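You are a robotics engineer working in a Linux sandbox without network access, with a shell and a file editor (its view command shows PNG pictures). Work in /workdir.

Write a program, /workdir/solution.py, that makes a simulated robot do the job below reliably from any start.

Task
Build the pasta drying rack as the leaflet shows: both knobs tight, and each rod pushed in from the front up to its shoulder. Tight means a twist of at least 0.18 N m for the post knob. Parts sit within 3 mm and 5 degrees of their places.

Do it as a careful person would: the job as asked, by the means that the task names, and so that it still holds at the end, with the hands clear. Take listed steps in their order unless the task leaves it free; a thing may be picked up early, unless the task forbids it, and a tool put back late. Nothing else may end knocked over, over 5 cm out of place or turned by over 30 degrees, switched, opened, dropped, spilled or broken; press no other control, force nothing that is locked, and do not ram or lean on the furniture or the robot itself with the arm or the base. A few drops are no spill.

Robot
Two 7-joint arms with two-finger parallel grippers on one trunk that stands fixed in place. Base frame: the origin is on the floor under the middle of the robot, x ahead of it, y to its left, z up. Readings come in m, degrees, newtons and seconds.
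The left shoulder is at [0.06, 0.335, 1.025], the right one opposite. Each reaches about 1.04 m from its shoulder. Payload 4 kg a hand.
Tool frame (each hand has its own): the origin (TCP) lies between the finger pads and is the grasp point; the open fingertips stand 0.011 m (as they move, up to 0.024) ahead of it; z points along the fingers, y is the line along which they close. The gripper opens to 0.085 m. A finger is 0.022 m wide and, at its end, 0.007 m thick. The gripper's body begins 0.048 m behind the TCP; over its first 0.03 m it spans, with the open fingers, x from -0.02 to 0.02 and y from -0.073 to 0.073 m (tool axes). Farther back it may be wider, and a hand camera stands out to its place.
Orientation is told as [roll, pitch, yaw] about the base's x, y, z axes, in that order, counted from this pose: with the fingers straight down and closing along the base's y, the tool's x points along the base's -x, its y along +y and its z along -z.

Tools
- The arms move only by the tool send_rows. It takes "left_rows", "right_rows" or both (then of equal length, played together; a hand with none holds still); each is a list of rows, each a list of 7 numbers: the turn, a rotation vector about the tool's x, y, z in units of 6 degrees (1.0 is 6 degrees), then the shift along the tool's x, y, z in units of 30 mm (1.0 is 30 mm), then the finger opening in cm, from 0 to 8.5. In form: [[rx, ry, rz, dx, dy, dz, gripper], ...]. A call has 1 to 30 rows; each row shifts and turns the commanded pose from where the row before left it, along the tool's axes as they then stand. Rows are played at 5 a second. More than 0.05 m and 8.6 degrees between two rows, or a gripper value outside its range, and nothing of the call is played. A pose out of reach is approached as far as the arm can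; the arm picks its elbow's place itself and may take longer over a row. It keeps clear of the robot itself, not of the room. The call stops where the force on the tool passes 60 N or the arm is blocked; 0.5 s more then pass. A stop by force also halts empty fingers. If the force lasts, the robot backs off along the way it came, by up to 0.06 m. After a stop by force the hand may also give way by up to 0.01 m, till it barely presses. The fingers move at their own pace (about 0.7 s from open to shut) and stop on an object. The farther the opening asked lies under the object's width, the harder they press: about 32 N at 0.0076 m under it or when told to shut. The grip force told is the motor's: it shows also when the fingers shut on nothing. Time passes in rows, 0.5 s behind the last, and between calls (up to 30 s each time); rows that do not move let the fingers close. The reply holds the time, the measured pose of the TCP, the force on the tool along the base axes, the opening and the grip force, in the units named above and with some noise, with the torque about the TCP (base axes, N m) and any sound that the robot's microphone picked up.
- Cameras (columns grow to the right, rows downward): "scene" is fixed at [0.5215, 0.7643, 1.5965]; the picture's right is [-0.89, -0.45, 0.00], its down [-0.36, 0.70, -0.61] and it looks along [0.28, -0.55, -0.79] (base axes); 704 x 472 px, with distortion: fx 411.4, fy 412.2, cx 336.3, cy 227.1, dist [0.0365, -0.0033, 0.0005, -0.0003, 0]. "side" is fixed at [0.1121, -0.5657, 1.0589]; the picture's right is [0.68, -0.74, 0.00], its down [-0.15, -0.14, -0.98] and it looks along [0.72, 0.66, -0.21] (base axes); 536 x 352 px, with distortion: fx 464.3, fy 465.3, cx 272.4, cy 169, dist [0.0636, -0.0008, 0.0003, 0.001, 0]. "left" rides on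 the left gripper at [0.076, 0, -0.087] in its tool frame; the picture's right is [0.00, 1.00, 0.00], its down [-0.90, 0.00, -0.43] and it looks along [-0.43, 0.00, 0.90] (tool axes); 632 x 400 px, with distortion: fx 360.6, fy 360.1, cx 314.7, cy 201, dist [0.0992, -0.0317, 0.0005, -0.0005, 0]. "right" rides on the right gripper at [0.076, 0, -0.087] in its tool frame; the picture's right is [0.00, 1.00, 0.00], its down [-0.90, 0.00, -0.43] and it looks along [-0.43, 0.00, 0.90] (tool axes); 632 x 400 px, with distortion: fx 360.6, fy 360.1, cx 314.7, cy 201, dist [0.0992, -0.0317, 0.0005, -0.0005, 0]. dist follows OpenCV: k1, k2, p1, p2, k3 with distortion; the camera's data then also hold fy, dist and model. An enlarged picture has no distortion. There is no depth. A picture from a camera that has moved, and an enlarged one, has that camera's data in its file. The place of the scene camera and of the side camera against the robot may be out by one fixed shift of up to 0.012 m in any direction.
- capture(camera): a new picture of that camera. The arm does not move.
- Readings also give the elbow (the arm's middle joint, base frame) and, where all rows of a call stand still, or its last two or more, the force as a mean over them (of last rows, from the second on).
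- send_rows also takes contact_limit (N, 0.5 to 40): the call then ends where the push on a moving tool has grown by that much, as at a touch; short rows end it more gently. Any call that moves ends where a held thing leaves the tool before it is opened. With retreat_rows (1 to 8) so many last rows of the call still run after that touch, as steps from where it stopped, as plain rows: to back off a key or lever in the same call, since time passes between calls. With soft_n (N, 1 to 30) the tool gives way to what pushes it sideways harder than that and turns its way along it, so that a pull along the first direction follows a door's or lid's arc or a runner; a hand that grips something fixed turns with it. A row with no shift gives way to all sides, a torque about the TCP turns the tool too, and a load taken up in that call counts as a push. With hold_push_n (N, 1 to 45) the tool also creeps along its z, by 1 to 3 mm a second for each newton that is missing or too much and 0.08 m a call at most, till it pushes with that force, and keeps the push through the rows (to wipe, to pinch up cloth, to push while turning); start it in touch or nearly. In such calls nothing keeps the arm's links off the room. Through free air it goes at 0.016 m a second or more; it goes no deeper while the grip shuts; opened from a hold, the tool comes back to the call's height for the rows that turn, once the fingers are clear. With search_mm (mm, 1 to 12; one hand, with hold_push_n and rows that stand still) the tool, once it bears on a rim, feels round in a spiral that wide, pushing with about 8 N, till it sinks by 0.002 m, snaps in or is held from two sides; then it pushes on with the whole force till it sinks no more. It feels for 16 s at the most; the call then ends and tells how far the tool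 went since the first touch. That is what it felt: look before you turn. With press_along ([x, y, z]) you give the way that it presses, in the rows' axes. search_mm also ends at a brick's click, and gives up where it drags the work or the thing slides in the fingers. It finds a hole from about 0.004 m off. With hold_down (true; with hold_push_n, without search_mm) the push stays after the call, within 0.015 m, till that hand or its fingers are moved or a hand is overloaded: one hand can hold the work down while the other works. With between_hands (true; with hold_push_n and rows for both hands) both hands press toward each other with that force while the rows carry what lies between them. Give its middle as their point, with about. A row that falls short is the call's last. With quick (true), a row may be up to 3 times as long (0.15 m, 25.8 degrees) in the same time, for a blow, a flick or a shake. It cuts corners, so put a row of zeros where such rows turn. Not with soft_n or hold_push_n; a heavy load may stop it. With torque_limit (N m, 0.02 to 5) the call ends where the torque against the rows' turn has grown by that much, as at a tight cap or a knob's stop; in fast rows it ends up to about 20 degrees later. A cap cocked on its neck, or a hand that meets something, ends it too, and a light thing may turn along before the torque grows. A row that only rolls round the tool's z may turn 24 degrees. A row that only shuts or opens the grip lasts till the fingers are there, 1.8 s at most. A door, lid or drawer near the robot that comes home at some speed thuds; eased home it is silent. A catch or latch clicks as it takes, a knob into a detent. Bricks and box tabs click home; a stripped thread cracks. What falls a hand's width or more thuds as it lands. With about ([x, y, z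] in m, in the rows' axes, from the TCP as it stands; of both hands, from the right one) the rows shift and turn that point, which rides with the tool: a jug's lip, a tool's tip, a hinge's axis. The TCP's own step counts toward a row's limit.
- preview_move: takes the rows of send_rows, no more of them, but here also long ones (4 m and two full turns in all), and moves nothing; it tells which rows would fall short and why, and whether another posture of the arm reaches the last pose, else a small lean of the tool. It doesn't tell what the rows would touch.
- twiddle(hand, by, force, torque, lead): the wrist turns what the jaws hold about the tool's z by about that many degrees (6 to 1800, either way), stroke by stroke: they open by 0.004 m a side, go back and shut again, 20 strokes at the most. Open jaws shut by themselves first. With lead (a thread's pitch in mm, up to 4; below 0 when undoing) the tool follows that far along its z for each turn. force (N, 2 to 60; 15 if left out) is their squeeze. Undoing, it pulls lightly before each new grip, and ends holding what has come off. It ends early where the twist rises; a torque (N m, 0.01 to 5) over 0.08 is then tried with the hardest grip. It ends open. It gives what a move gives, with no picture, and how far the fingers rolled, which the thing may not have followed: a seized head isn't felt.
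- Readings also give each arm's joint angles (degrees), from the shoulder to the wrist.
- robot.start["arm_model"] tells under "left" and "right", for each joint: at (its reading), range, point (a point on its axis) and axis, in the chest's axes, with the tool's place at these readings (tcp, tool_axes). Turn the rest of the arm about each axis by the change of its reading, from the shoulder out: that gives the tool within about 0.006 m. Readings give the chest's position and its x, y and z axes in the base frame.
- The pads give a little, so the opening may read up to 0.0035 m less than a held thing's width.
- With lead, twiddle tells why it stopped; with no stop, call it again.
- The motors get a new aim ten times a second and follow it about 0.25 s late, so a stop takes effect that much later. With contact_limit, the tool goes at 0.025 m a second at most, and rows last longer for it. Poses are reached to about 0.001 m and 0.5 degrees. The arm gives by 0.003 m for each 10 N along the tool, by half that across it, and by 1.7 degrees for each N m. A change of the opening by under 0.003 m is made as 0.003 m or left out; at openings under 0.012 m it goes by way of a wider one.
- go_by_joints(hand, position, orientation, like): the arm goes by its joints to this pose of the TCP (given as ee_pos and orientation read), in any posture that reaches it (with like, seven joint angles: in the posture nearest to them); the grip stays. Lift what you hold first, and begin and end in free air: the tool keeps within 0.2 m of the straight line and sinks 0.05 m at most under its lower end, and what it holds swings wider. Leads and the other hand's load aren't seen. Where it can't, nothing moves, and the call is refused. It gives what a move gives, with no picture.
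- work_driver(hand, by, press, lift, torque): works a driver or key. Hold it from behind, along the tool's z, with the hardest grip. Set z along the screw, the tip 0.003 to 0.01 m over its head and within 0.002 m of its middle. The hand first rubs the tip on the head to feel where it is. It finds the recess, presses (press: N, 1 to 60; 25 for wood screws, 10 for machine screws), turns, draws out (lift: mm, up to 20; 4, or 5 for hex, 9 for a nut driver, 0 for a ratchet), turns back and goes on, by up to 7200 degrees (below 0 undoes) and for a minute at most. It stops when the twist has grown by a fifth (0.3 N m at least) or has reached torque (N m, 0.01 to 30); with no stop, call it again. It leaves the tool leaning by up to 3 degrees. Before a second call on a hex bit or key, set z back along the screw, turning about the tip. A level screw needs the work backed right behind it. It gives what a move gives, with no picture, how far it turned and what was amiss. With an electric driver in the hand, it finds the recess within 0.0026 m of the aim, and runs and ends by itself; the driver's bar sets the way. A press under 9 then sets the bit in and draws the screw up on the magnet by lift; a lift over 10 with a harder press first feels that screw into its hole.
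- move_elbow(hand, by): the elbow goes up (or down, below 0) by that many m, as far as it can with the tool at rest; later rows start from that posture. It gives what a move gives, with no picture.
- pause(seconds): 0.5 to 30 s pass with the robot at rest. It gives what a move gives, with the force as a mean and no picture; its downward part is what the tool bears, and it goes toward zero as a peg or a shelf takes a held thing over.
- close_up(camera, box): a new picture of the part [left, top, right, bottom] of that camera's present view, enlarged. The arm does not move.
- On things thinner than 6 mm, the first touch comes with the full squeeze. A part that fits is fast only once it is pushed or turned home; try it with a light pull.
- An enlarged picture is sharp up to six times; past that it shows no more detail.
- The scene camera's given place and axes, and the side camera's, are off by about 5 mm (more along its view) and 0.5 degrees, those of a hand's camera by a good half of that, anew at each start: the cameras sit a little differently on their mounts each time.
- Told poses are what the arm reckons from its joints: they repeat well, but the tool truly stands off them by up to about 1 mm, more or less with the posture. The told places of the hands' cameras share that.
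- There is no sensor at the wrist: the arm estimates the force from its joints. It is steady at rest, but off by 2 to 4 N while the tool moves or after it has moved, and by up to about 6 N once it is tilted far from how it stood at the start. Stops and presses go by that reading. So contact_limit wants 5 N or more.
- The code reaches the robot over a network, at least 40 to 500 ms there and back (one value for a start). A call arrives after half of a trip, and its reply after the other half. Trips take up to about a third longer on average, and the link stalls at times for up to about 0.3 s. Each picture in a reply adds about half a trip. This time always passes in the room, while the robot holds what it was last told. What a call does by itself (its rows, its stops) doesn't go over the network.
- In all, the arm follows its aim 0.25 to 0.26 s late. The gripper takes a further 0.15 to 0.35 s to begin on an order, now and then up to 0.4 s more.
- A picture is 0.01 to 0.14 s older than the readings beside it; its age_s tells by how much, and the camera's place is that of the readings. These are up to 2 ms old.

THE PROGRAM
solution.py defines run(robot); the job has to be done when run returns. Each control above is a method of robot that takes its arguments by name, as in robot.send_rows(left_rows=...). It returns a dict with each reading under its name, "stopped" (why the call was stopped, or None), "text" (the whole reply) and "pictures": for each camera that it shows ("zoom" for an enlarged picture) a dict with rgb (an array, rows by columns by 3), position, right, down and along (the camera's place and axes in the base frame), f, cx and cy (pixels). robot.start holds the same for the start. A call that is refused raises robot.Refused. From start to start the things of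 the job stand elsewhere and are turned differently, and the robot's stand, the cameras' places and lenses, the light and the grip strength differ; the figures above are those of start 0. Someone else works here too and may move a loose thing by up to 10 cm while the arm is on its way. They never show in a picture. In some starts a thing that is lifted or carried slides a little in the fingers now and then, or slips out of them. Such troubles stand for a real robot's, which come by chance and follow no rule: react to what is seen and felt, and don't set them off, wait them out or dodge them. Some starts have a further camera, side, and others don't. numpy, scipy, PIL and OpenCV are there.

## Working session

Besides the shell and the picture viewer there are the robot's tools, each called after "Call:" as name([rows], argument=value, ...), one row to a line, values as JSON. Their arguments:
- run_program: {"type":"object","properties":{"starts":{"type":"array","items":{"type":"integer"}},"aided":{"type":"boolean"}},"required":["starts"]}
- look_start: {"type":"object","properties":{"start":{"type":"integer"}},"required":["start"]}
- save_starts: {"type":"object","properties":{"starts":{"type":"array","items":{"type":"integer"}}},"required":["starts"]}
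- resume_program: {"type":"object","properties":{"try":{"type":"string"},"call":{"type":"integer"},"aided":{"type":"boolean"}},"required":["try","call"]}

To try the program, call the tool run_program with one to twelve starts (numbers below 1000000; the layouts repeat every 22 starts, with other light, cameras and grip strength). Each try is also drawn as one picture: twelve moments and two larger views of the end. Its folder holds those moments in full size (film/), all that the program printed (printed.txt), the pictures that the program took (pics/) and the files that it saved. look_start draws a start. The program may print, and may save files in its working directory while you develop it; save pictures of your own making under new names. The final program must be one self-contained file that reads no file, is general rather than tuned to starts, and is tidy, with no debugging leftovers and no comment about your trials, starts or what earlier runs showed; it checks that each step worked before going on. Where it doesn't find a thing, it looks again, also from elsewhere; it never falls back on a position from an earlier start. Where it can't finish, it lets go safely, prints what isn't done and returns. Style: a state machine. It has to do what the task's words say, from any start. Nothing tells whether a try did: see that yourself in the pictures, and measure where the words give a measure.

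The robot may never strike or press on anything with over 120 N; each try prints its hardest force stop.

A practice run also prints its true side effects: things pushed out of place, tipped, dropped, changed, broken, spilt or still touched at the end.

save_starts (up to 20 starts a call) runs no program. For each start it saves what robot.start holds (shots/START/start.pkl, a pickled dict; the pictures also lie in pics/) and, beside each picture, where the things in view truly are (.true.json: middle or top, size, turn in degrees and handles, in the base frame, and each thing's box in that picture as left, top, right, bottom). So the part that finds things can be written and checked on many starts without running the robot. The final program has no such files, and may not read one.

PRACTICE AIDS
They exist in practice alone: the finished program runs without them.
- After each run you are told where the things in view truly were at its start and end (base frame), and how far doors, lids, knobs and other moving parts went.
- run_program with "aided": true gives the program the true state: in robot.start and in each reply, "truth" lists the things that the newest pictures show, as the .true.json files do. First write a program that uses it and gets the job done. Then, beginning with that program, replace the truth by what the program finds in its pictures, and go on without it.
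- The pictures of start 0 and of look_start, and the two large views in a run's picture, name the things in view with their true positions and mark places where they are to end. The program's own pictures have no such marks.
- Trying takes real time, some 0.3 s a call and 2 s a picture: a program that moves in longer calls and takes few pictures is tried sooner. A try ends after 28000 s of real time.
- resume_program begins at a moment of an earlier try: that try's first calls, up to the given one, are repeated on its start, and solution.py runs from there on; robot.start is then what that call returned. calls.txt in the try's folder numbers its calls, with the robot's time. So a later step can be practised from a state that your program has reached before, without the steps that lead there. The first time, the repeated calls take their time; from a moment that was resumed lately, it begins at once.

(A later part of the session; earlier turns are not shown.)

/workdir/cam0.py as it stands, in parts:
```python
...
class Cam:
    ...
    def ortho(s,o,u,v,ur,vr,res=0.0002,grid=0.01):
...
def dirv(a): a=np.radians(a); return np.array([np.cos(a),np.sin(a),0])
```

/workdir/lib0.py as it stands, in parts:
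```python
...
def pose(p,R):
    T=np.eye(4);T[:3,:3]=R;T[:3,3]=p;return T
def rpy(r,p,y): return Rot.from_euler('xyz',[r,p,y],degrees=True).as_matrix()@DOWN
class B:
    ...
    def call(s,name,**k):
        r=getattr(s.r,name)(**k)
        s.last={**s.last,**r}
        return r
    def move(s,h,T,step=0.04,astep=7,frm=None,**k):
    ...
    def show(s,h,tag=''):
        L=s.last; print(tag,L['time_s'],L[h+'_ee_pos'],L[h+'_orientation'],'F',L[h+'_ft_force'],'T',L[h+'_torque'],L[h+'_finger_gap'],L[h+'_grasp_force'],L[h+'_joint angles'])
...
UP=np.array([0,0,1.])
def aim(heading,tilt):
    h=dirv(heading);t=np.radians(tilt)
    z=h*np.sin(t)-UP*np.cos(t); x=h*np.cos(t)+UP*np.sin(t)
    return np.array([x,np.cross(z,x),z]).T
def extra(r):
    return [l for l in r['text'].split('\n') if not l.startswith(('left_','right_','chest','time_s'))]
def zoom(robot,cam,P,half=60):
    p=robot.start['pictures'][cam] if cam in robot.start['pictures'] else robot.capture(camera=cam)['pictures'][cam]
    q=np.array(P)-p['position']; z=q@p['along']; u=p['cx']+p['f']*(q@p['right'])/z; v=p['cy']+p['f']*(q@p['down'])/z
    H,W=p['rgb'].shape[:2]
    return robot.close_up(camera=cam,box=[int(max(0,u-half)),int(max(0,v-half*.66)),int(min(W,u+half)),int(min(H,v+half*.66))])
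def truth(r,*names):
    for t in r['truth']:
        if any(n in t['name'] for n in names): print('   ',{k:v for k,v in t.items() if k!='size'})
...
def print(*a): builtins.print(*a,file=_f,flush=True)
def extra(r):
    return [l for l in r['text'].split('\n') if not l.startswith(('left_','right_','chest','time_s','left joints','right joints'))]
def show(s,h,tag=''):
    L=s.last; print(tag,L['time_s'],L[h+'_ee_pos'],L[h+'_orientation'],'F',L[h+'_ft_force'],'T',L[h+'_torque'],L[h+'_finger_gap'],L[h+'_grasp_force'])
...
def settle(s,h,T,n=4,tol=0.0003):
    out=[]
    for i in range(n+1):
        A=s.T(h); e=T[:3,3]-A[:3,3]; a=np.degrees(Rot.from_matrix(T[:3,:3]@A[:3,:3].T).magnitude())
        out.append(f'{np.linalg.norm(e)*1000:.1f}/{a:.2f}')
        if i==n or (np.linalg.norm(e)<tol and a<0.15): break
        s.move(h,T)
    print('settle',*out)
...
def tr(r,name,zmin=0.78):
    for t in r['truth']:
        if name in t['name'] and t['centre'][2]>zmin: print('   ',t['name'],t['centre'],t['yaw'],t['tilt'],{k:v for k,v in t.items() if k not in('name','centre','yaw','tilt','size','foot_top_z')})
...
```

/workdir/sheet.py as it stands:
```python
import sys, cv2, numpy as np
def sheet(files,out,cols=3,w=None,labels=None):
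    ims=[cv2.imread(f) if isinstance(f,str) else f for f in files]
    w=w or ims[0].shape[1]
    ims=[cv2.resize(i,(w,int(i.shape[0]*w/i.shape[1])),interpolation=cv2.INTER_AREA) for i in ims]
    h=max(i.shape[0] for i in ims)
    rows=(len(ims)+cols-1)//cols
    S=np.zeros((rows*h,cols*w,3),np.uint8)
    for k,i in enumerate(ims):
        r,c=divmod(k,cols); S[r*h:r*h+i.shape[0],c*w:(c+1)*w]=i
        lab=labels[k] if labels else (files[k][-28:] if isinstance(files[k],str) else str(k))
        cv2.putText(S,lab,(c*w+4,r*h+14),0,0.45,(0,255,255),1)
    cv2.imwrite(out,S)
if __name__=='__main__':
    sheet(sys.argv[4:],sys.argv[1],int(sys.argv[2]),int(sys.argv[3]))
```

View /workdir/v/a.png

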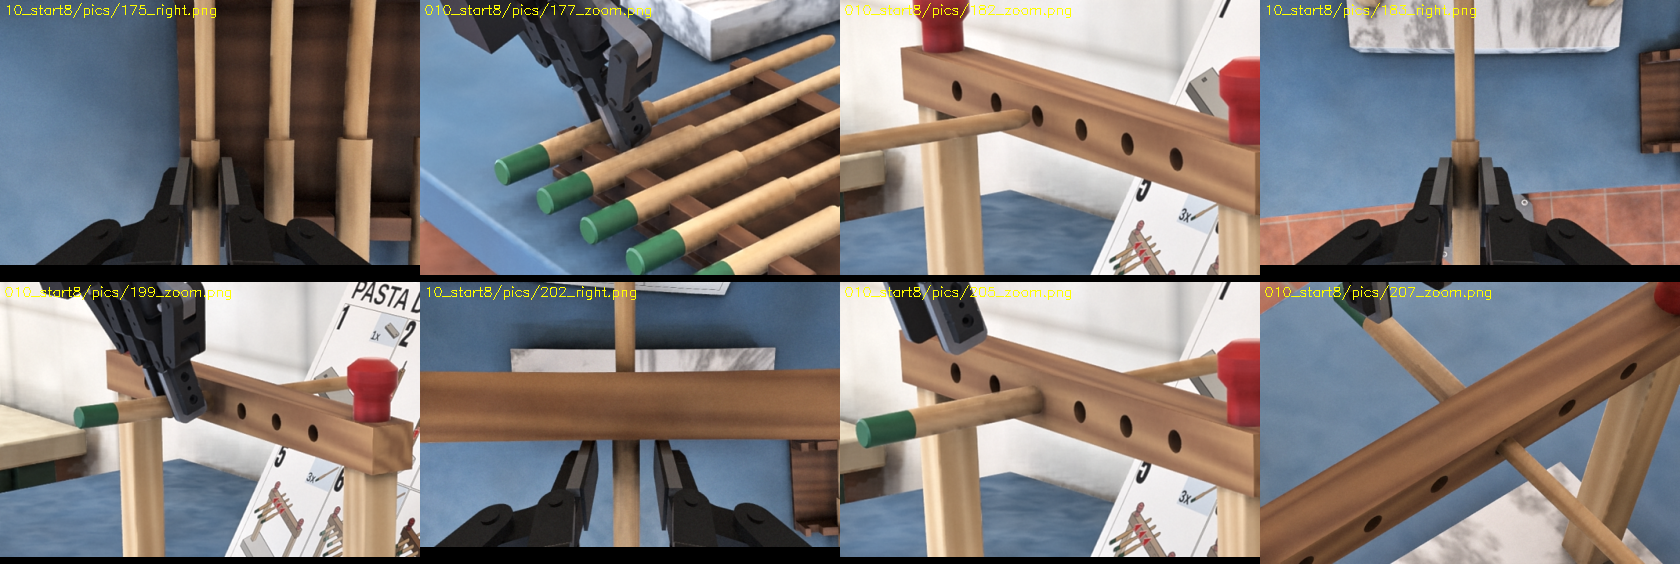

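```bash
cd /workdir; cat lib0.py > solution.py; cat >> solution.py <<'E'
def run(robot):
    b=B(robot)
    for L,p,hd,t,like,st in (('left',[0.84,0.275,0.77],-5,22,[0,25,0,80,0,80,0],[0.6,0.3,1.0]),('right',[0.885,-0.01,0.77],20,40,[20,25,0,80,0,80,0],[0.6,-0.15,1.0])):
        b.call('go_by_joints',hand=L,position=st,orientation=[0,0,180],like=like)
        R=aim(hd,t);p=np.array(p)-0.024*R[:,2]+0.011*R[:,0];b.grip[L]=0
        b.move(L,pose(p+0.03*UP,R));r=b.move(L,pose(p-0.01*UP,R),step=0.004,contact_limit=6);b.show(L,'touch');print(p,extra(r))
        for N in (25,40):
            r=b.call('send_rows',**{L+'_rows':[[0]*7]*4+[[0,0,0,*(R.T@[-0.003,0,0]/0.03),0]]*12},hold_push_n=N,press_along=list(R.T@-UP));b.show(L,N);print(extra(r))
            tr(robot.capture(camera='scene'),'foot',0)
        T=b.T(L);T[2,3]+=0.1;b.move(L,T);b.show(L)
        b.move(L,pose([0.6,0.4 if L=='left' else -0.3,1.0],R))
E
```

```text
(no output)
```

Call:
run_program(starts=[0], aided=true)

```text
start 0: the program ran to its end; ended at 61 s after 18 calls; force stops 0; side effects: none; picture: runs/011_start0/film.png
truly, at the start (base frame, m): pasta rack foot middle [0.902, 0.139, 0.755], turned -82.0 degrees; rack post middle [0.719, 0.459, 0.752], turned -94.0 degrees; rack post middle [0.75, 0.552, 0.752], turned -72.0 degrees; cross beam middle [0.753, 0.372, 0.754], turned -175.0 degrees; drying rod middle [0.686, -0.034, 0.747], turned 97.0 degrees; drying rod middle [0.724, -0.163, 0.764], turned -72.0 degrees; drying rod middle [0.735, -0.197, 0.764], turned -72.0 degrees; drying rod middle [0.746, -0.232, 0.764], turned -72.0 degrees; drying rod middle [0.757, -0.266, 0.764], turned -72.0 degrees; drying rod middle [0.768, -0.3, 0.764], turned -72.0 degrees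; post knob middle [0.704, 0.153, 0.757], turned -125.0 degrees; post knob middle [0.75, 0.277, 0.757], turned -91.0 degrees; rod rest middle [0.735, -0.215, 0.752], turned -72.0 degrees
truly, at the end (base frame, m): pasta rack foot middle [0.902, 0.139, 0.755], turned -82.0 degrees; rack post middle [0.719, 0.459, 0.752], turned -94.0 degrees; rack post middle [0.75, 0.552, 0.752], turned -72.0 degrees; cross beam middle [0.753, 0.372, 0.754], turned -175.0 degrees; drying rod middle [0.686, -0.034, 0.747], turned 97.0 degrees; drying rod middle [0.724, -0.163, 0.764], turned -72.0 degrees; drying rod middle [0.735, -0.197, 0.764], turned -72.0 degrees; drying rod middle [0.746, -0.232, 0.764], turned -72.0 degrees; drying rod middle [0.757, -0.266, 0.764], turned -72.0 degrees; drying rod middle [0.768, -0.3, 0.764], turned -72.0 degrees; post knob middle [0.704, 0.153, 0.757], turned -125.0 degrees; post knob middle [0.75, 0.277, 0.757], turned -91.0 degrees; rod rest middle [0.735, -0.215, 0.752], turned -72.0 degrees
```

```bash
cd /workdir; d=$(ls -d runs/* | tail -1); cat $d/log.txt
```

```text
STOP stopped in row 11 (left hand): the force on the tool changed by as much as was asked; the commanded pose now lies on the row's line, as far along as the tool got
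touch 15.0 [0.8425, 0.2746, 0.7965] [-0.1, 22.0, 175.1] F [0.6, -1.0, 2.0] T [0.04, 0.18, 0.06] 0.0 25.8
[0.84120387 0.27489468 0.79637309] ["stopped in row 11 (left hand): the force on the tool changed by as much as was asked; the commanded pose now lies on the row's line, as far along as the tool got"]
25 19.6 [0.8207, 0.2743, 0.7963] [-0.5, 25.4, 175.0] F [0.8, 0.4, 2.2] T [-0.16, 0.35, 0.02] 0.0 25.6
['stops so far: 1', 'stopped in row 16 (left hand): the arm was blocked (hand on something outside); the commanded pose is now the measured one']
    pasta rack foot [0.902, 0.139, 0.755] -82.0 0 {}
40 24.9 [0.8008, 0.273, 0.7854] [-0.8, 29.5, 174.9] F [-3.3, -0.2, 2.3] T [0.11, 0.33, 0.05] 0.0 25.3
['stops so far: 2', 'stopped in row 16 (left hand): the arm was blocked (hand on something outside); the commanded pose is now the measured one']
    pasta rack foot [0.902, 0.139, 0.755] -82.0 0 {}
 27.1 [0.8028, 0.2729, 0.8844] [-0.8, 29.3, 174.9] F [1.9, 0.3, -0.1] T [-0.16, 0.25, 0.03] 0.0 26.0
STOP stopped in row 11 (right hand): the force on the tool changed by as much as was asked; the commanded pose now lies on the row's line, as far along as the tool got
touch 44.4 [0.8788, -0.0122, 0.7951] [-0.1, 40.0, -160.0] F [0.2, -0.5, 1.5] T [-0.17, 0.2, -0.25] 0.0 19.1
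[ 0.87842176 -0.01239428  0.79545573] ['stops so far: 2', "stopped in row 11 (right hand): the force on the tool changed by as much as was asked; the commanded pose now lies on the row's line, as far along as the tool got"]
25 49.0 [0.8603, -0.0136, 0.7945] [0.2, 44.4, -160.3] F [1.0, -0.3, 0.2] T [-0.19, -0.03, -0.1] 0.0 19.2
['stops so far: 3', 'stopped in row 16 (right hand): the arm was blocked (hand on something outside); the commanded pose is now the measured one']
    pasta rack foot [0.902, 0.139, 0.755] -82.0 0 {}
40 54.3 [0.8604, -0.0116, 0.7932] [0.8, 52.1, -160.7] F [0.5, 0.4, -0.4] T [-0.22, -0.11, -0.36] 0.0 19.1
['stops so far: 4', 'stopped in row 16 (right hand): the arm was blocked (hand on something outside); the commanded pose is now the measured one']
    pasta rack foot [0.902, 0.139, 0.755] -82.0 0 {}
 56.5 [0.8624, -0.0124, 0.892] [0.8, 51.5, -160.7] F [1.1, -0.4, -0.3] T [-0.08, -0.05, -0.25] 0.0 19.0
```

```bash
cd /workdir; cat > m.py <<'E'
from cam0 import *
import glob, pickle
from sheet import sheet
ims=[];ALL={}
for s in range(22):
    th={}
    for f in glob.glob(f'shots/{s}/pics/*.true.json'):
        for t in json.load(open(f))['things']: th[(t['name'],tuple(t['centre']))]=t
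    ALL[s]=list(th.values())
    for t in th.values():
        if t['name'] not in('pasta rack foot','rack post','cross beam','drying rod','post knob','rod rest'): print(s,{k:v for k,v in t.items() if k!='box'})
    c=Cam(f'shots/{s}/pics/000_scene.png')
    I=c.ortho([0,0,0.74],[0,-1,0],[-1,0,0],(-.7,.55),(-1.25,-.35),0.0026,0.1)
    for t in th.values():
        if t['name'] in('pasta rack foot',):
            u,v=dirv(t['yaw']),dirv(t['yaw']+90)
            P=np.array([np.array(t['centre'])+a*u*t['size'][0]/2+b*v*t['size'][1]/2 for a,b in((1,1),(1,-1),(-1,-1),(-1,1))])
            cv2.polylines(I,[np.c_[(.7-P[:,1])/.0026,(1.25-P[:,0])/.0026].astype(np.int32)],True,(0,0,255),1)
    for y in(.335,-.335): cv2.circle(I,(int((.7-y)/.0026),int((1.25-.06)/.0026)),int(.65/.0026),(0,255,0),1)
    ims.append(I)
pickle.dump(ALL,open('truth_all.pkl','wb'))
sheet(ims,'v/a.png',4)
E
python3 m.py
```

```text
8 {'name': 'leaflet', 'centre': [0.921, 0.059, 0.873], 'size': [0.42, 0.193, 0.265], 'yaw': -99.0, 'tilt': 0, 'foot_top_z': [0.74, 1.005]}
```

View /workdir/v/a.png

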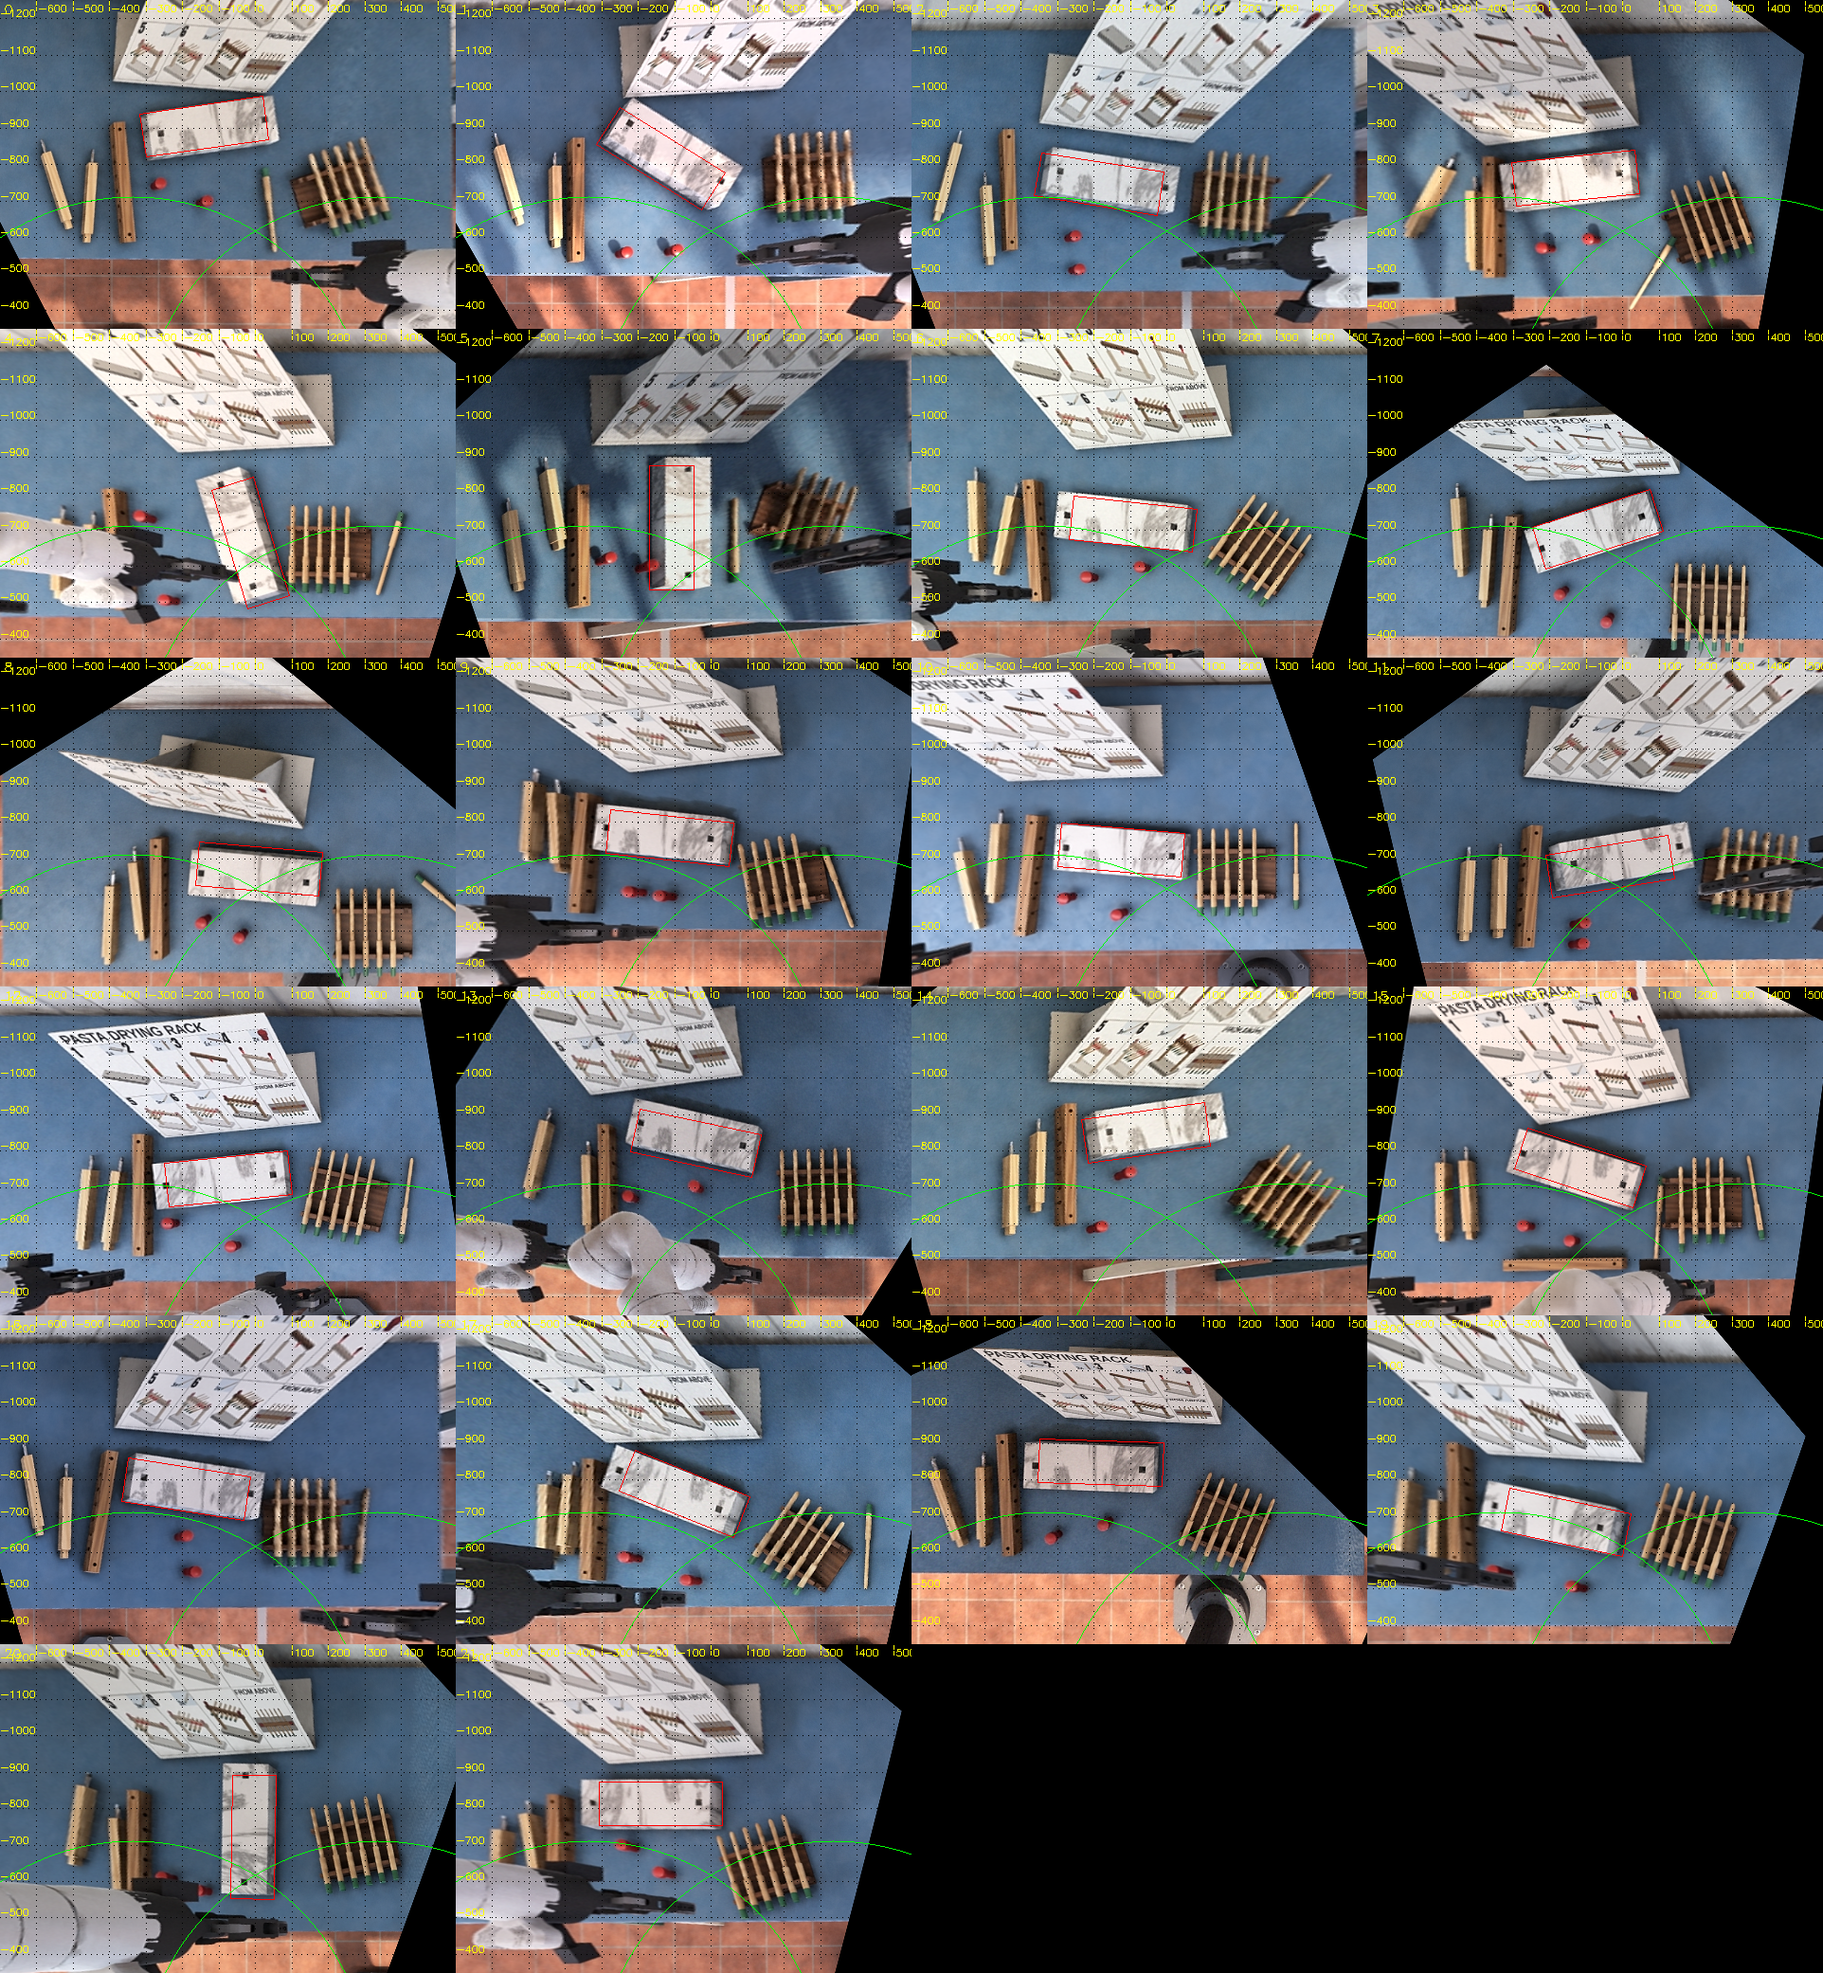

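```bash
cd /workdir; cat lib0.py > solution.py; cat >> solution.py <<'E'
def run(robot):
    b=B(robot);L='left'
    r=b.call('go_by_joints',hand=L,position=[0.5,0.35,1.05],orientation=[0,0,180],like=[0,25,0,80,0,80,0]);print(r['time_s'],extra(r),r['left_joint angles'])
    for rows in ([[0,0,0,1,0,0,8]],[[0,0,0,5,0,0,8],[0,0,0,10,0,0,8]],[[0,0,20,0,0,0,8],[0,0,20,0,0,0,8],[0,0,20,0,0,0,8]]):
        r=robot.preview_move(left_rows=rows);print({k:v for k,v in r.items() if k!='truth'})
    g=np.array([0.696,0.441,0.752])-0.07*dirv(1);b.grip[L]=3.8
    R=aim(1,-20); off=-0.014*R[:,2]
    b.move(L,pose(g+off+0.1*UP,R)); b.move(L,pose(g+off,R),step=0.01); b.settle(L,pose(g+off,R),1)
    b.g(L,0);b.move(L,pose(g+off+0.2*UP,R))
    C=np.array([0.815,0.137,0.77]);s=C+0.14*dirv(58)
    R2=aim(-32,70); top=s+UP*(0.0555)-0.014*R2[:,2]
    b.move(L,pose(top+UP*0.05,R2));b.move(L,pose(top+UP*0.004,R2),step=0.01);b.settle(L,pose(top+UP*0.004,R2),1)
    r=b.move(L,pose(top-UP*0.026,R2),step=0.002,contact_limit=5);b.show(L);print(top)
    if b.T(L)[2,3]>top[2]-0.015:
        r=b.call('send_rows',left_rows=[[0]*7]*3,hold_push_n=8,search_mm=4,press_along=list(R2.T@-UP));b.show(L);print(extra(r))
    b.g(L,3.8);b.g(L,0);b.show(L)
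    T=b.T(L); G=np.linalg.inv(pose(s,Rot.from_euler('z',58,degrees=True).as_matrix()))@T
    piv=s-0.26*dirv(58)
    for d in ([-0.06,0.035],[-0.06,0.02],[-0.06,0.0],[0.06,0],[0,-0.03],[0,0.03]):
        d=np.array([*d,0])
        for k in range(3):
            for j in range(10):
                s=s+d/30;u=(s-piv)/np.linalg.norm(s-piv);piv=s-0.26*u
            a=np.degrees(np.arctan2(u[1],u[0]))
            T2=pose(s,Rot.from_euler('z',a,degrees=True).as_matrix())@G
            b.move(L,T2,step=0.004,frm=T);T=T2
        b.show(L);print('pred',(s-0.14*u).round(4),round(a-180,1),T[:3,3].round(4))
        r=robot.capture(camera='scene');tr(r,'foot',0);tr(r,'post')
    b.g(L,6);r=zoom(robot,'scene',s);tr(r,'foot',0);tr(r,'post');b.show(L);print(b.last['left_joint angles'],b.last['left_elbow'])
    zoom(robot,'side',s+0.08*UP-[0.1,0,0],150)
    robot.close_up(camera='right',box=[20,250,240,400])
E
```

```text
(no output)
```

Call:
run_program(starts=[1], aided=true)

```text
start 1: the program ran to its end; ended at 75 s after 44 calls; force stops 0; side effects: none; picture: runs/012_start1/film.png
truly, at the start (base frame, m): pasta rack foot middle [0.815, 0.137, 0.755], turned -122.0 degrees; rack post middle [0.696, 0.441, 0.752], turned -89.0 degrees; rack post middle [0.752, 0.568, 0.752], turned -74.0 degrees; cross beam middle [0.693, 0.388, 0.754], turned 0.0 degrees; drying rod middle [0.751, -0.142, 0.764], turned -87.0 degrees; drying rod middle [0.753, -0.177, 0.764], turned -87.0 degrees; drying rod middle [0.754, -0.213, 0.764], turned -87.0 degrees; drying rod middle [0.756, -0.249, 0.764], turned -87.0 degrees; drying rod middle [0.758, -0.285, 0.764], turned -87.0 degrees; drying rod middle [0.76, -0.321, 0.764], turned -87.0 degrees; post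 knob middle [0.555, 0.262, 0.757], turned 33.0 degrees; post knob middle [0.561, 0.13, 0.757], turned -171.0 degrees; rod rest middle [0.75, -0.231, 0.752], turned -87.0 degrees
truly, at the end (base frame, m): pasta rack foot middle [0.765, 0.16, 0.755], turned -96.0 degrees; rack post middle [0.78, 0.3, 0.874], turned -97.0 degrees; rack post middle [0.752, 0.568, 0.752], turned -74.0 degrees; cross beam middle [0.693, 0.388, 0.754], turned 0.0 degrees; drying rod middle [0.751, -0.142, 0.764], turned -87.0 degrees; drying rod middle [0.753, -0.177, 0.764], turned -87.0 degrees; drying rod middle [0.754, -0.213, 0.764], turned -87.0 degrees; drying rod middle [0.756, -0.249, 0.764], turned -87.0 degrees; drying rod middle [0.758, -0.285, 0.764], turned -87.0 degrees; drying rod middle [0.76, -0.321, 0.764], turned -87.0 degrees; post knob middle [0.555, 0.262, 0.757], turned 33.0 degrees; post knob middle [0.561, 0.13, 0.757], turned -171.0 degrees; rod rest middle [0.75, -0.231, 0.752], turned -87.0 degrees; leaflet middle [1.084, 0.048, 0.873], turned -87.0 degrees
```

```bash
cd /workdir; d=$(ls -d runs/* | tail -1); cut -c1-700 $d/log.txt; python3 sheet.py v/a.png 3 600 $(ls $d/pics/*zoom.png | tail -3)
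```

```text
8.8 [] [-1.9, 18.4, 1.2, 83.5, -0.3, 78.1, 3.1]
{'stopped': None, 'text': 'every row is in reach', 'every row is in reach': '', 'pictures': {}}
{'stopped': None, 'text': 'left hand would fall short: row 2 (row 2: the arm is stretched; short by 0.236 m and 0.0 degrees; no clear posture reaches the last pose from here)', 'left hand would fall short': 'row 2 (row 2: the arm is stretched; short by 0.236 m and 0.0 degrees; no clear posture reaches the last pose from here)', 'pictures': {}}
{'stopped': None, 'text': 'left hand would fall short: row 2, 3 (row 2: joint 6, 7 at its end (1 is at the shoulder); short by 0.002 m and 9.0 degrees; another posture of the arm reaches the last pose)', 'left hand would fall short': 'row 2, 3 (row 2: joint 6, 7 at its end (1 is at the shoulder); short by 0.002 m and 9.0 degrees; another posture of the arm reaches the last pose)', 'pictures': {}}
settle 0.5/0.22 0.5/0.22
settle 2.6/0.37 1.1/0.25
STOP stopped in row 5 (left hand): the force on the tool changed by as much as was asked; the commanded pose now lies on the row's line, as far along as the tool got
 29.4 [0.8781, 0.2628, 0.8314] [-0.5, 70.0, 147.4] F [-3.1, -0.1, 2.3] T [0.15, 0.16, -0.19] 0.024 44.6
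[0.87803203 0.26269819 0.83028828]
 35.1 [0.8784, 0.264, 0.8101] [-0.1, 72.5, 147.8] F [-2.6, -0.7, 2.4] T [0.02, 0.17, -0.06] 0.024 44.7
['the left tool went since the first touch: [0.0003, 0.0011, -0.0216]', 'stopped in row 3 (left hand): it sank and bears again, or is held from two sides; the commanded pose is now the measured one']
 38.4 [0.8783, 0.2641, 0.8102] [0.0, 72.6, 147.9] F [-2.6, -0.8, 1.8] T [0.04, 0.21, -0.08] 0.024 45.1
 44.3 [0.8189, 0.2933, 0.8077] [-1.1, 72.2, 161.3] F [5.8, -2.6, 0.9] T [0.21, -0.16, -0.91] 0.0243 44.6
pred [0.7887 0.1567 0.77  ] -106.8 [0.8165 0.296  0.8102]
    pasta rack foot [0.792, 0.154, 0.755] -111.0 0 {}
    rack post [0.837, 0.288, 0.874] -111.0 3 {}
 50.6 [0.7572, 0.3109, 0.8074] [-0.7, 72.4, 175.7] F [3.7, -3.5, 1.5] T [-0.1, 0.21, -0.29] 0.0248 44.8
pred [0.7617 0.1709 0.77  ] -93.1 [0.7556 0.3128 0.8102]
    pasta rack foot [0.766, 0.169, 0.755] -99.0 0 {}
    rack post [0.782, 0.31, 0.876] -99.0 3 {}
 56.6 [0.699, 0.3113, 0.8082] [-1.1, 72.4, -171.1] F [6.9, 2.5, 1.3] T [0.09, 0.18, -0.43] 0.0243 44.6
pred [0.7337 0.1729 0.77  ] -79.9 [0.6955 0.3096 0.8102]
    pasta rack foot [0.739, 0.175, 0.755] -88.0 0 {}
    rack post [0.728, 0.316, 0.878] -88.0 4 {}
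 62.7 [0.7517, 0.3153, 0.8081] [-1.0, 72.1, 175.9] F [-12.5, 4.9, 1.4] T [0.16, 0.37, -0.31] 0.0243 43.9
pred [0.7616 0.1709 0.77  ] -93.1 [0.7556 0.3128 0.8102]
    pasta rack foot [0.761, 0.175, 0.755] -96.0 0 {}
    rack post [0.784, 0.313, 0.879] -96.0 4 {}
 67.2 [0.7576, 0.2991, 0.808] [-4.7, 72.2, 173.6] F [-6.2, 16.5, 1.6] T [0.69, 0.37, -0.23] 0.0248 44.9
pred [0.7607 0.141  0.77  ] -93.5 [0.7556 0.2829 0.8102]
    pasta rack foot [0.765, 0.16, 0.755] -96.0 0 {}
    rack post [0.788, 0.295, 0.88] -96.0 4 {}
 71.6 [0.7564, 0.3028, 0.81] [2.1, 72.9, 177.7] F [1.9, -10.3, 1.5] T [-0.41, -0.15, -0.42] 0.024 44.7
pred [0.7616 0.1709 0.77  ] -93.1 [0.7556 0.3128 0.8102]
    pasta rack foot [0.765, 0.16, 0.755] -96.0 0 {}
    rack post [0.785, 0.302, 0.882] -96.0 2 {}
    pasta rack foot [0.765, 0.16, 0.755] -96.0 0 {}
    rack post [0.782, 0.298, 0.874] -97.0 1 {}
 74.0 [0.7564, 0.3028, 0.81] [2.3, 72.9, 177.9] F [-2.4, -0.6, 1.6] T [-0.02, 0.01, -0.33] 0.0599 0.0
[-41.4, 96.2, -69.5, 110.6, 2.1, -64.5, 78.6] [0.368, 0.6138, 0.9851]
```

View /workdir/v/a.png

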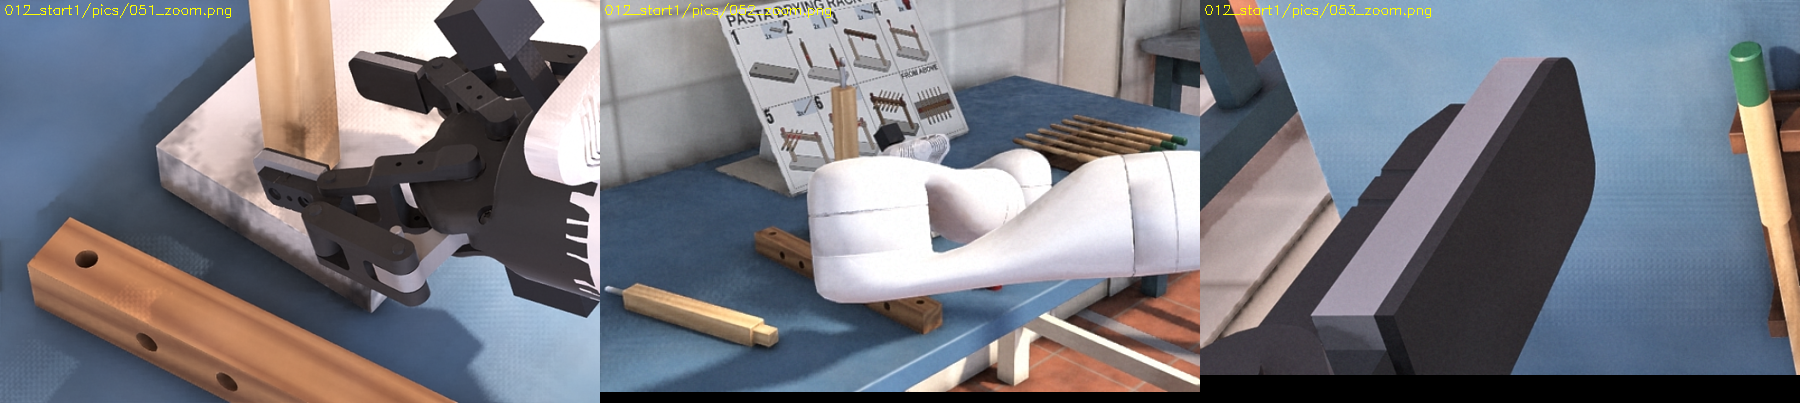

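```bash
cd /workdir
cat lib0.py > solution.py; cat >> solution.py <<'E'
def run(robot):
    b=B(robot);L='left';Rr='right';D=[]
    def snap(h,tag):
        r=robot.capture(camera=h);D.append(dict(tag=tag,h=h,pic=r['pictures'][h],last={k:v for k,v in b.last.items() if k not in('pictures','truth','text','arm_model')}))
    b.call('go_by_joints',hand=L,position=[0.55,0.15,0.9],orientation=[0,0,180],like=[0,25,0,80,0,80,0])
    b.call('go_by_joints',hand=Rr,position=[0.5,-0.35,1.05],orientation=[0,0,180],like=[0,25,0,80,0,80,0])
    b.move(Rr,pose([0.55,-0.25,0.95],aim(90,110)));print(extra(b.last))
    snap(Rr,'side');b.g(L,2.4);snap(Rr,'side')
    b.move(L,pose([0.55,0.15,0.9],aim(-90,0)));snap(Rr,'front');b.g(L,8.5);snap(Rr,'front')
    b.move(L,pose([0.55,0.15,0.9],aim(0,0)));b.move(L,pose([0.55,0.15,0.9],aim(90,0)));b.g(L,4);snap(Rr,'back')
    b.move(Rr,pose([0.5,-0.45,1.05],aim(0,0)))
    for h,hs in ((L,(-100,-60,-10,50)),(Rr,(100,60,10,-30))):
        b.grip[h]=8.5
        for hd in hs:
            for t,d in ((25,0.33),(55,0.27)):
                R=aim(hd,t);al=R@np.array([-.43,0,.903]);c=np.array([0.62,0.06 if h==L else -0.1,0.77])-d*al
                b.move(h,pose(c-R@np.array([.076,0,-.087]),R));print(h,hd,t,extra(b.last),b.last[h+'_joint angles'],b.last[h+'_elbow']);snap(h,'cal')
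        for y in ((0.15,0.5) if h==L else (-0.05,-0.4)):
            b.move(h,pose([0.62,y,1.12],aim(0,30)));snap(h,'survey')
    pickle.dump(D,open('d.pkl','wb'))
E
```

```text
(no output)
```

Call:
run_program(starts=[8], aided=true)

```text
start 8: the program ran to its end; ended at 93 s after 55 calls; force stops 0; side effects: none; picture: runs/013_start8/film.png
truly, at the start (base frame, m): pasta rack foot middle [0.67, -0.011, 0.755], turned -95.0 degrees; rack post middle [0.622, 0.309, 0.752], turned -84.0 degrees; rack post middle [0.559, 0.384, 0.752], turned -93.0 degrees; cross beam middle [0.612, 0.251, 0.754], turned 0.0 degrees; drying rod middle [0.524, -0.234, 0.764], turned -90.0 degrees; drying rod middle [0.525, -0.27, 0.764], turned -90.0 degrees; drying rod middle [0.525, -0.306, 0.764], turned -90.0 degrees; drying rod middle [0.525, -0.342, 0.764], turned -90.0 degrees; drying rod middle [0.525, -0.378, 0.764], turned -90.0 degrees; drying rod middle [0.594, -0.526, 0.747], turned 140.0 degrees; post knob middle [0.549, 0.13, 0.757], turned -117.0 degrees; post knob middle [0.51, 0.029, 0.757], turned 5.0 degrees; rod rest middle [0.52, -0.323, 0.752], turned -90.0 degrees; leaflet middle [0.921, 0.059, 0.873], turned -99.0 degrees
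truly, at the end (base frame, m): pasta rack foot middle [0.67, -0.011, 0.755], turned -95.0 degrees; rack post middle [0.622, 0.309, 0.752], turned -84.0 degrees; rack post middle [0.559, 0.384, 0.752], turned -93.0 degrees; cross beam middle [0.612, 0.251, 0.754], turned 0.0 degrees; drying rod middle [0.524, -0.234, 0.764], turned -90.0 degrees; drying rod middle [0.525, -0.27, 0.764], turned -90.0 degrees; drying rod middle [0.525, -0.306, 0.764], turned -90.0 degrees; drying rod middle [0.525, -0.342, 0.764], turned -90.0 degrees; drying rod middle [0.525, -0.378, 0.764], turned -90.0 degrees; drying rod middle [0.594, -0.526, 0.747], turned 140.0 degrees; post knob middle [0.549, 0.13, 0.757], turned -117.0 degrees; post knob middle [0.51, 0.029, 0.757], turned 5.0 degrees; rod rest middle [0.52, -0.323, 0.752], turned -90.0 degrees
```

```bash
cd /workdir; d=$(ls -d runs/* | tail -1); cut -c1-200 $d/log.txt; cat > m.py <<E
from cam0 import *
import glob,pickle
from lib0 import rpy
D=pickle.load(open('$d/d.pkl','rb'))
fs=sorted(glob.glob('$d/pics/*right.png'))[1:6]
ims=[]
for f,d in zip(fs,D):
    R=rpy(*d['last']['left_orientation']);u=R[:,0] if d['tag']=='side' else R[:,1]
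    ims.append(Cam(f).ortho(d['last']['left_ee_pos'],u,R[:,2],(-.115,.115),(-.37,.04),0.0006,0.02))
I=np.hstack(ims);I=(255*(I/255.)**0.7).astype(np.uint8)
cv2.imwrite('v/a.png',I)
E
python3 m.py
```

```text
[]
left -100 25 ['left hand out of reach, approached as far as the arm can: row 16 (row 16: joint 6, 7 at its end (1 is at the shoulder); short by 0.006 m and 6.0 degrees)'] [38.7, 65.8, 86.2, 54.5, -77.
left -100 55 ['left hand out of reach, approached as far as the arm can: row 1 (row 1: joint 6, 7 at its end (1 is at the shoulder); short by 0.007 m and 6.0 degrees)'] [38.6, 65.8, 85.9, 55.3, -77.8,
left -60 25 ['left hand out of reach, approached as far as the arm can: row 1 (row 1: joint 6, 7 at its end (1 is at the shoulder); short by 0.004 m and 6.0 degrees)'] [38.9, 65.7, 86.1, 55.9, -77.6, 
left -60 55 ['left hand out of reach, approached as far as the arm can: row 1 (row 1: joint 6, 7 at its end (1 is at the shoulder); short by 0.003 m and 6.0 degrees)'] [39.1, 65.5, 86.0, 57.6, -77.8, 
left -10 25 ['left hand out of reach, approached as far as the arm can: row 1 (row 1: joint 6, 7 at its end (1 is at the shoulder); short by 0.003 m and 6.0 degrees)'] [39.5, 66.1, 87.6, 58.5, -79.0, 
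left -10 55 ['left hand out of reach, approached as far as the arm can: row 1 (row 1: joint 6, 7 at its end (1 is at the shoulder); short by 0.003 m and 5.0 degrees)'] [39.9, 65.8, 87.5, 60.3, -79.2, 
left 50 25 [] [65.9, 55.7, 69.8, 57.9, -28.8, 82.1, -64.1] [0.212, 0.014, 1.257]
left 50 55 [] [85.1, 79.2, 79.5, 61.7, -20.4, 75.4, -84.7] [0.106, -0.082, 1.0981]
right 100 25 [] [-9.0, 48.0, -38.7, 57.9, 3.1, 77.8, 81.2] [0.3651, -0.3852, 1.309]
right 100 55 [] [-30.0, 69.4, -49.1, 60.2, -8.8, 74.2, 105.4] [0.396, -0.533, 1.1779]
right 60 25 [] [-6.4, 31.5, -27.1, 83.9, -5.2, 49.7, 47.5] [0.2752, -0.3598, 1.385]
right 60 55 [] [-51.1, 58.9, -63.3, 116.4, -17.3, 7.2, 92.0] [0.2771, -0.614, 1.247]
right 10 25 [] [47.6, 25.4, 31.0, 93.4, -12.2, 40.3, -4.3] [0.1879, -0.199, 1.4029]
right 10 55 [] [59.7, 34.0, 28.5, 141.0, -16.1, -41.6, -15.6] [0.1852, -0.1281, 1.372]
right -30 25 [] [72.0, 47.5, 72.1, 79.5, -30.2, 62.9, -36.1] [0.167, -0.0338, 1.3038]
right -30 55 [] [99.5, 73.0, 81.2, 101.1, -29.8, 37.3, -57.8] [0.004, 0.07, 1.1421]
```

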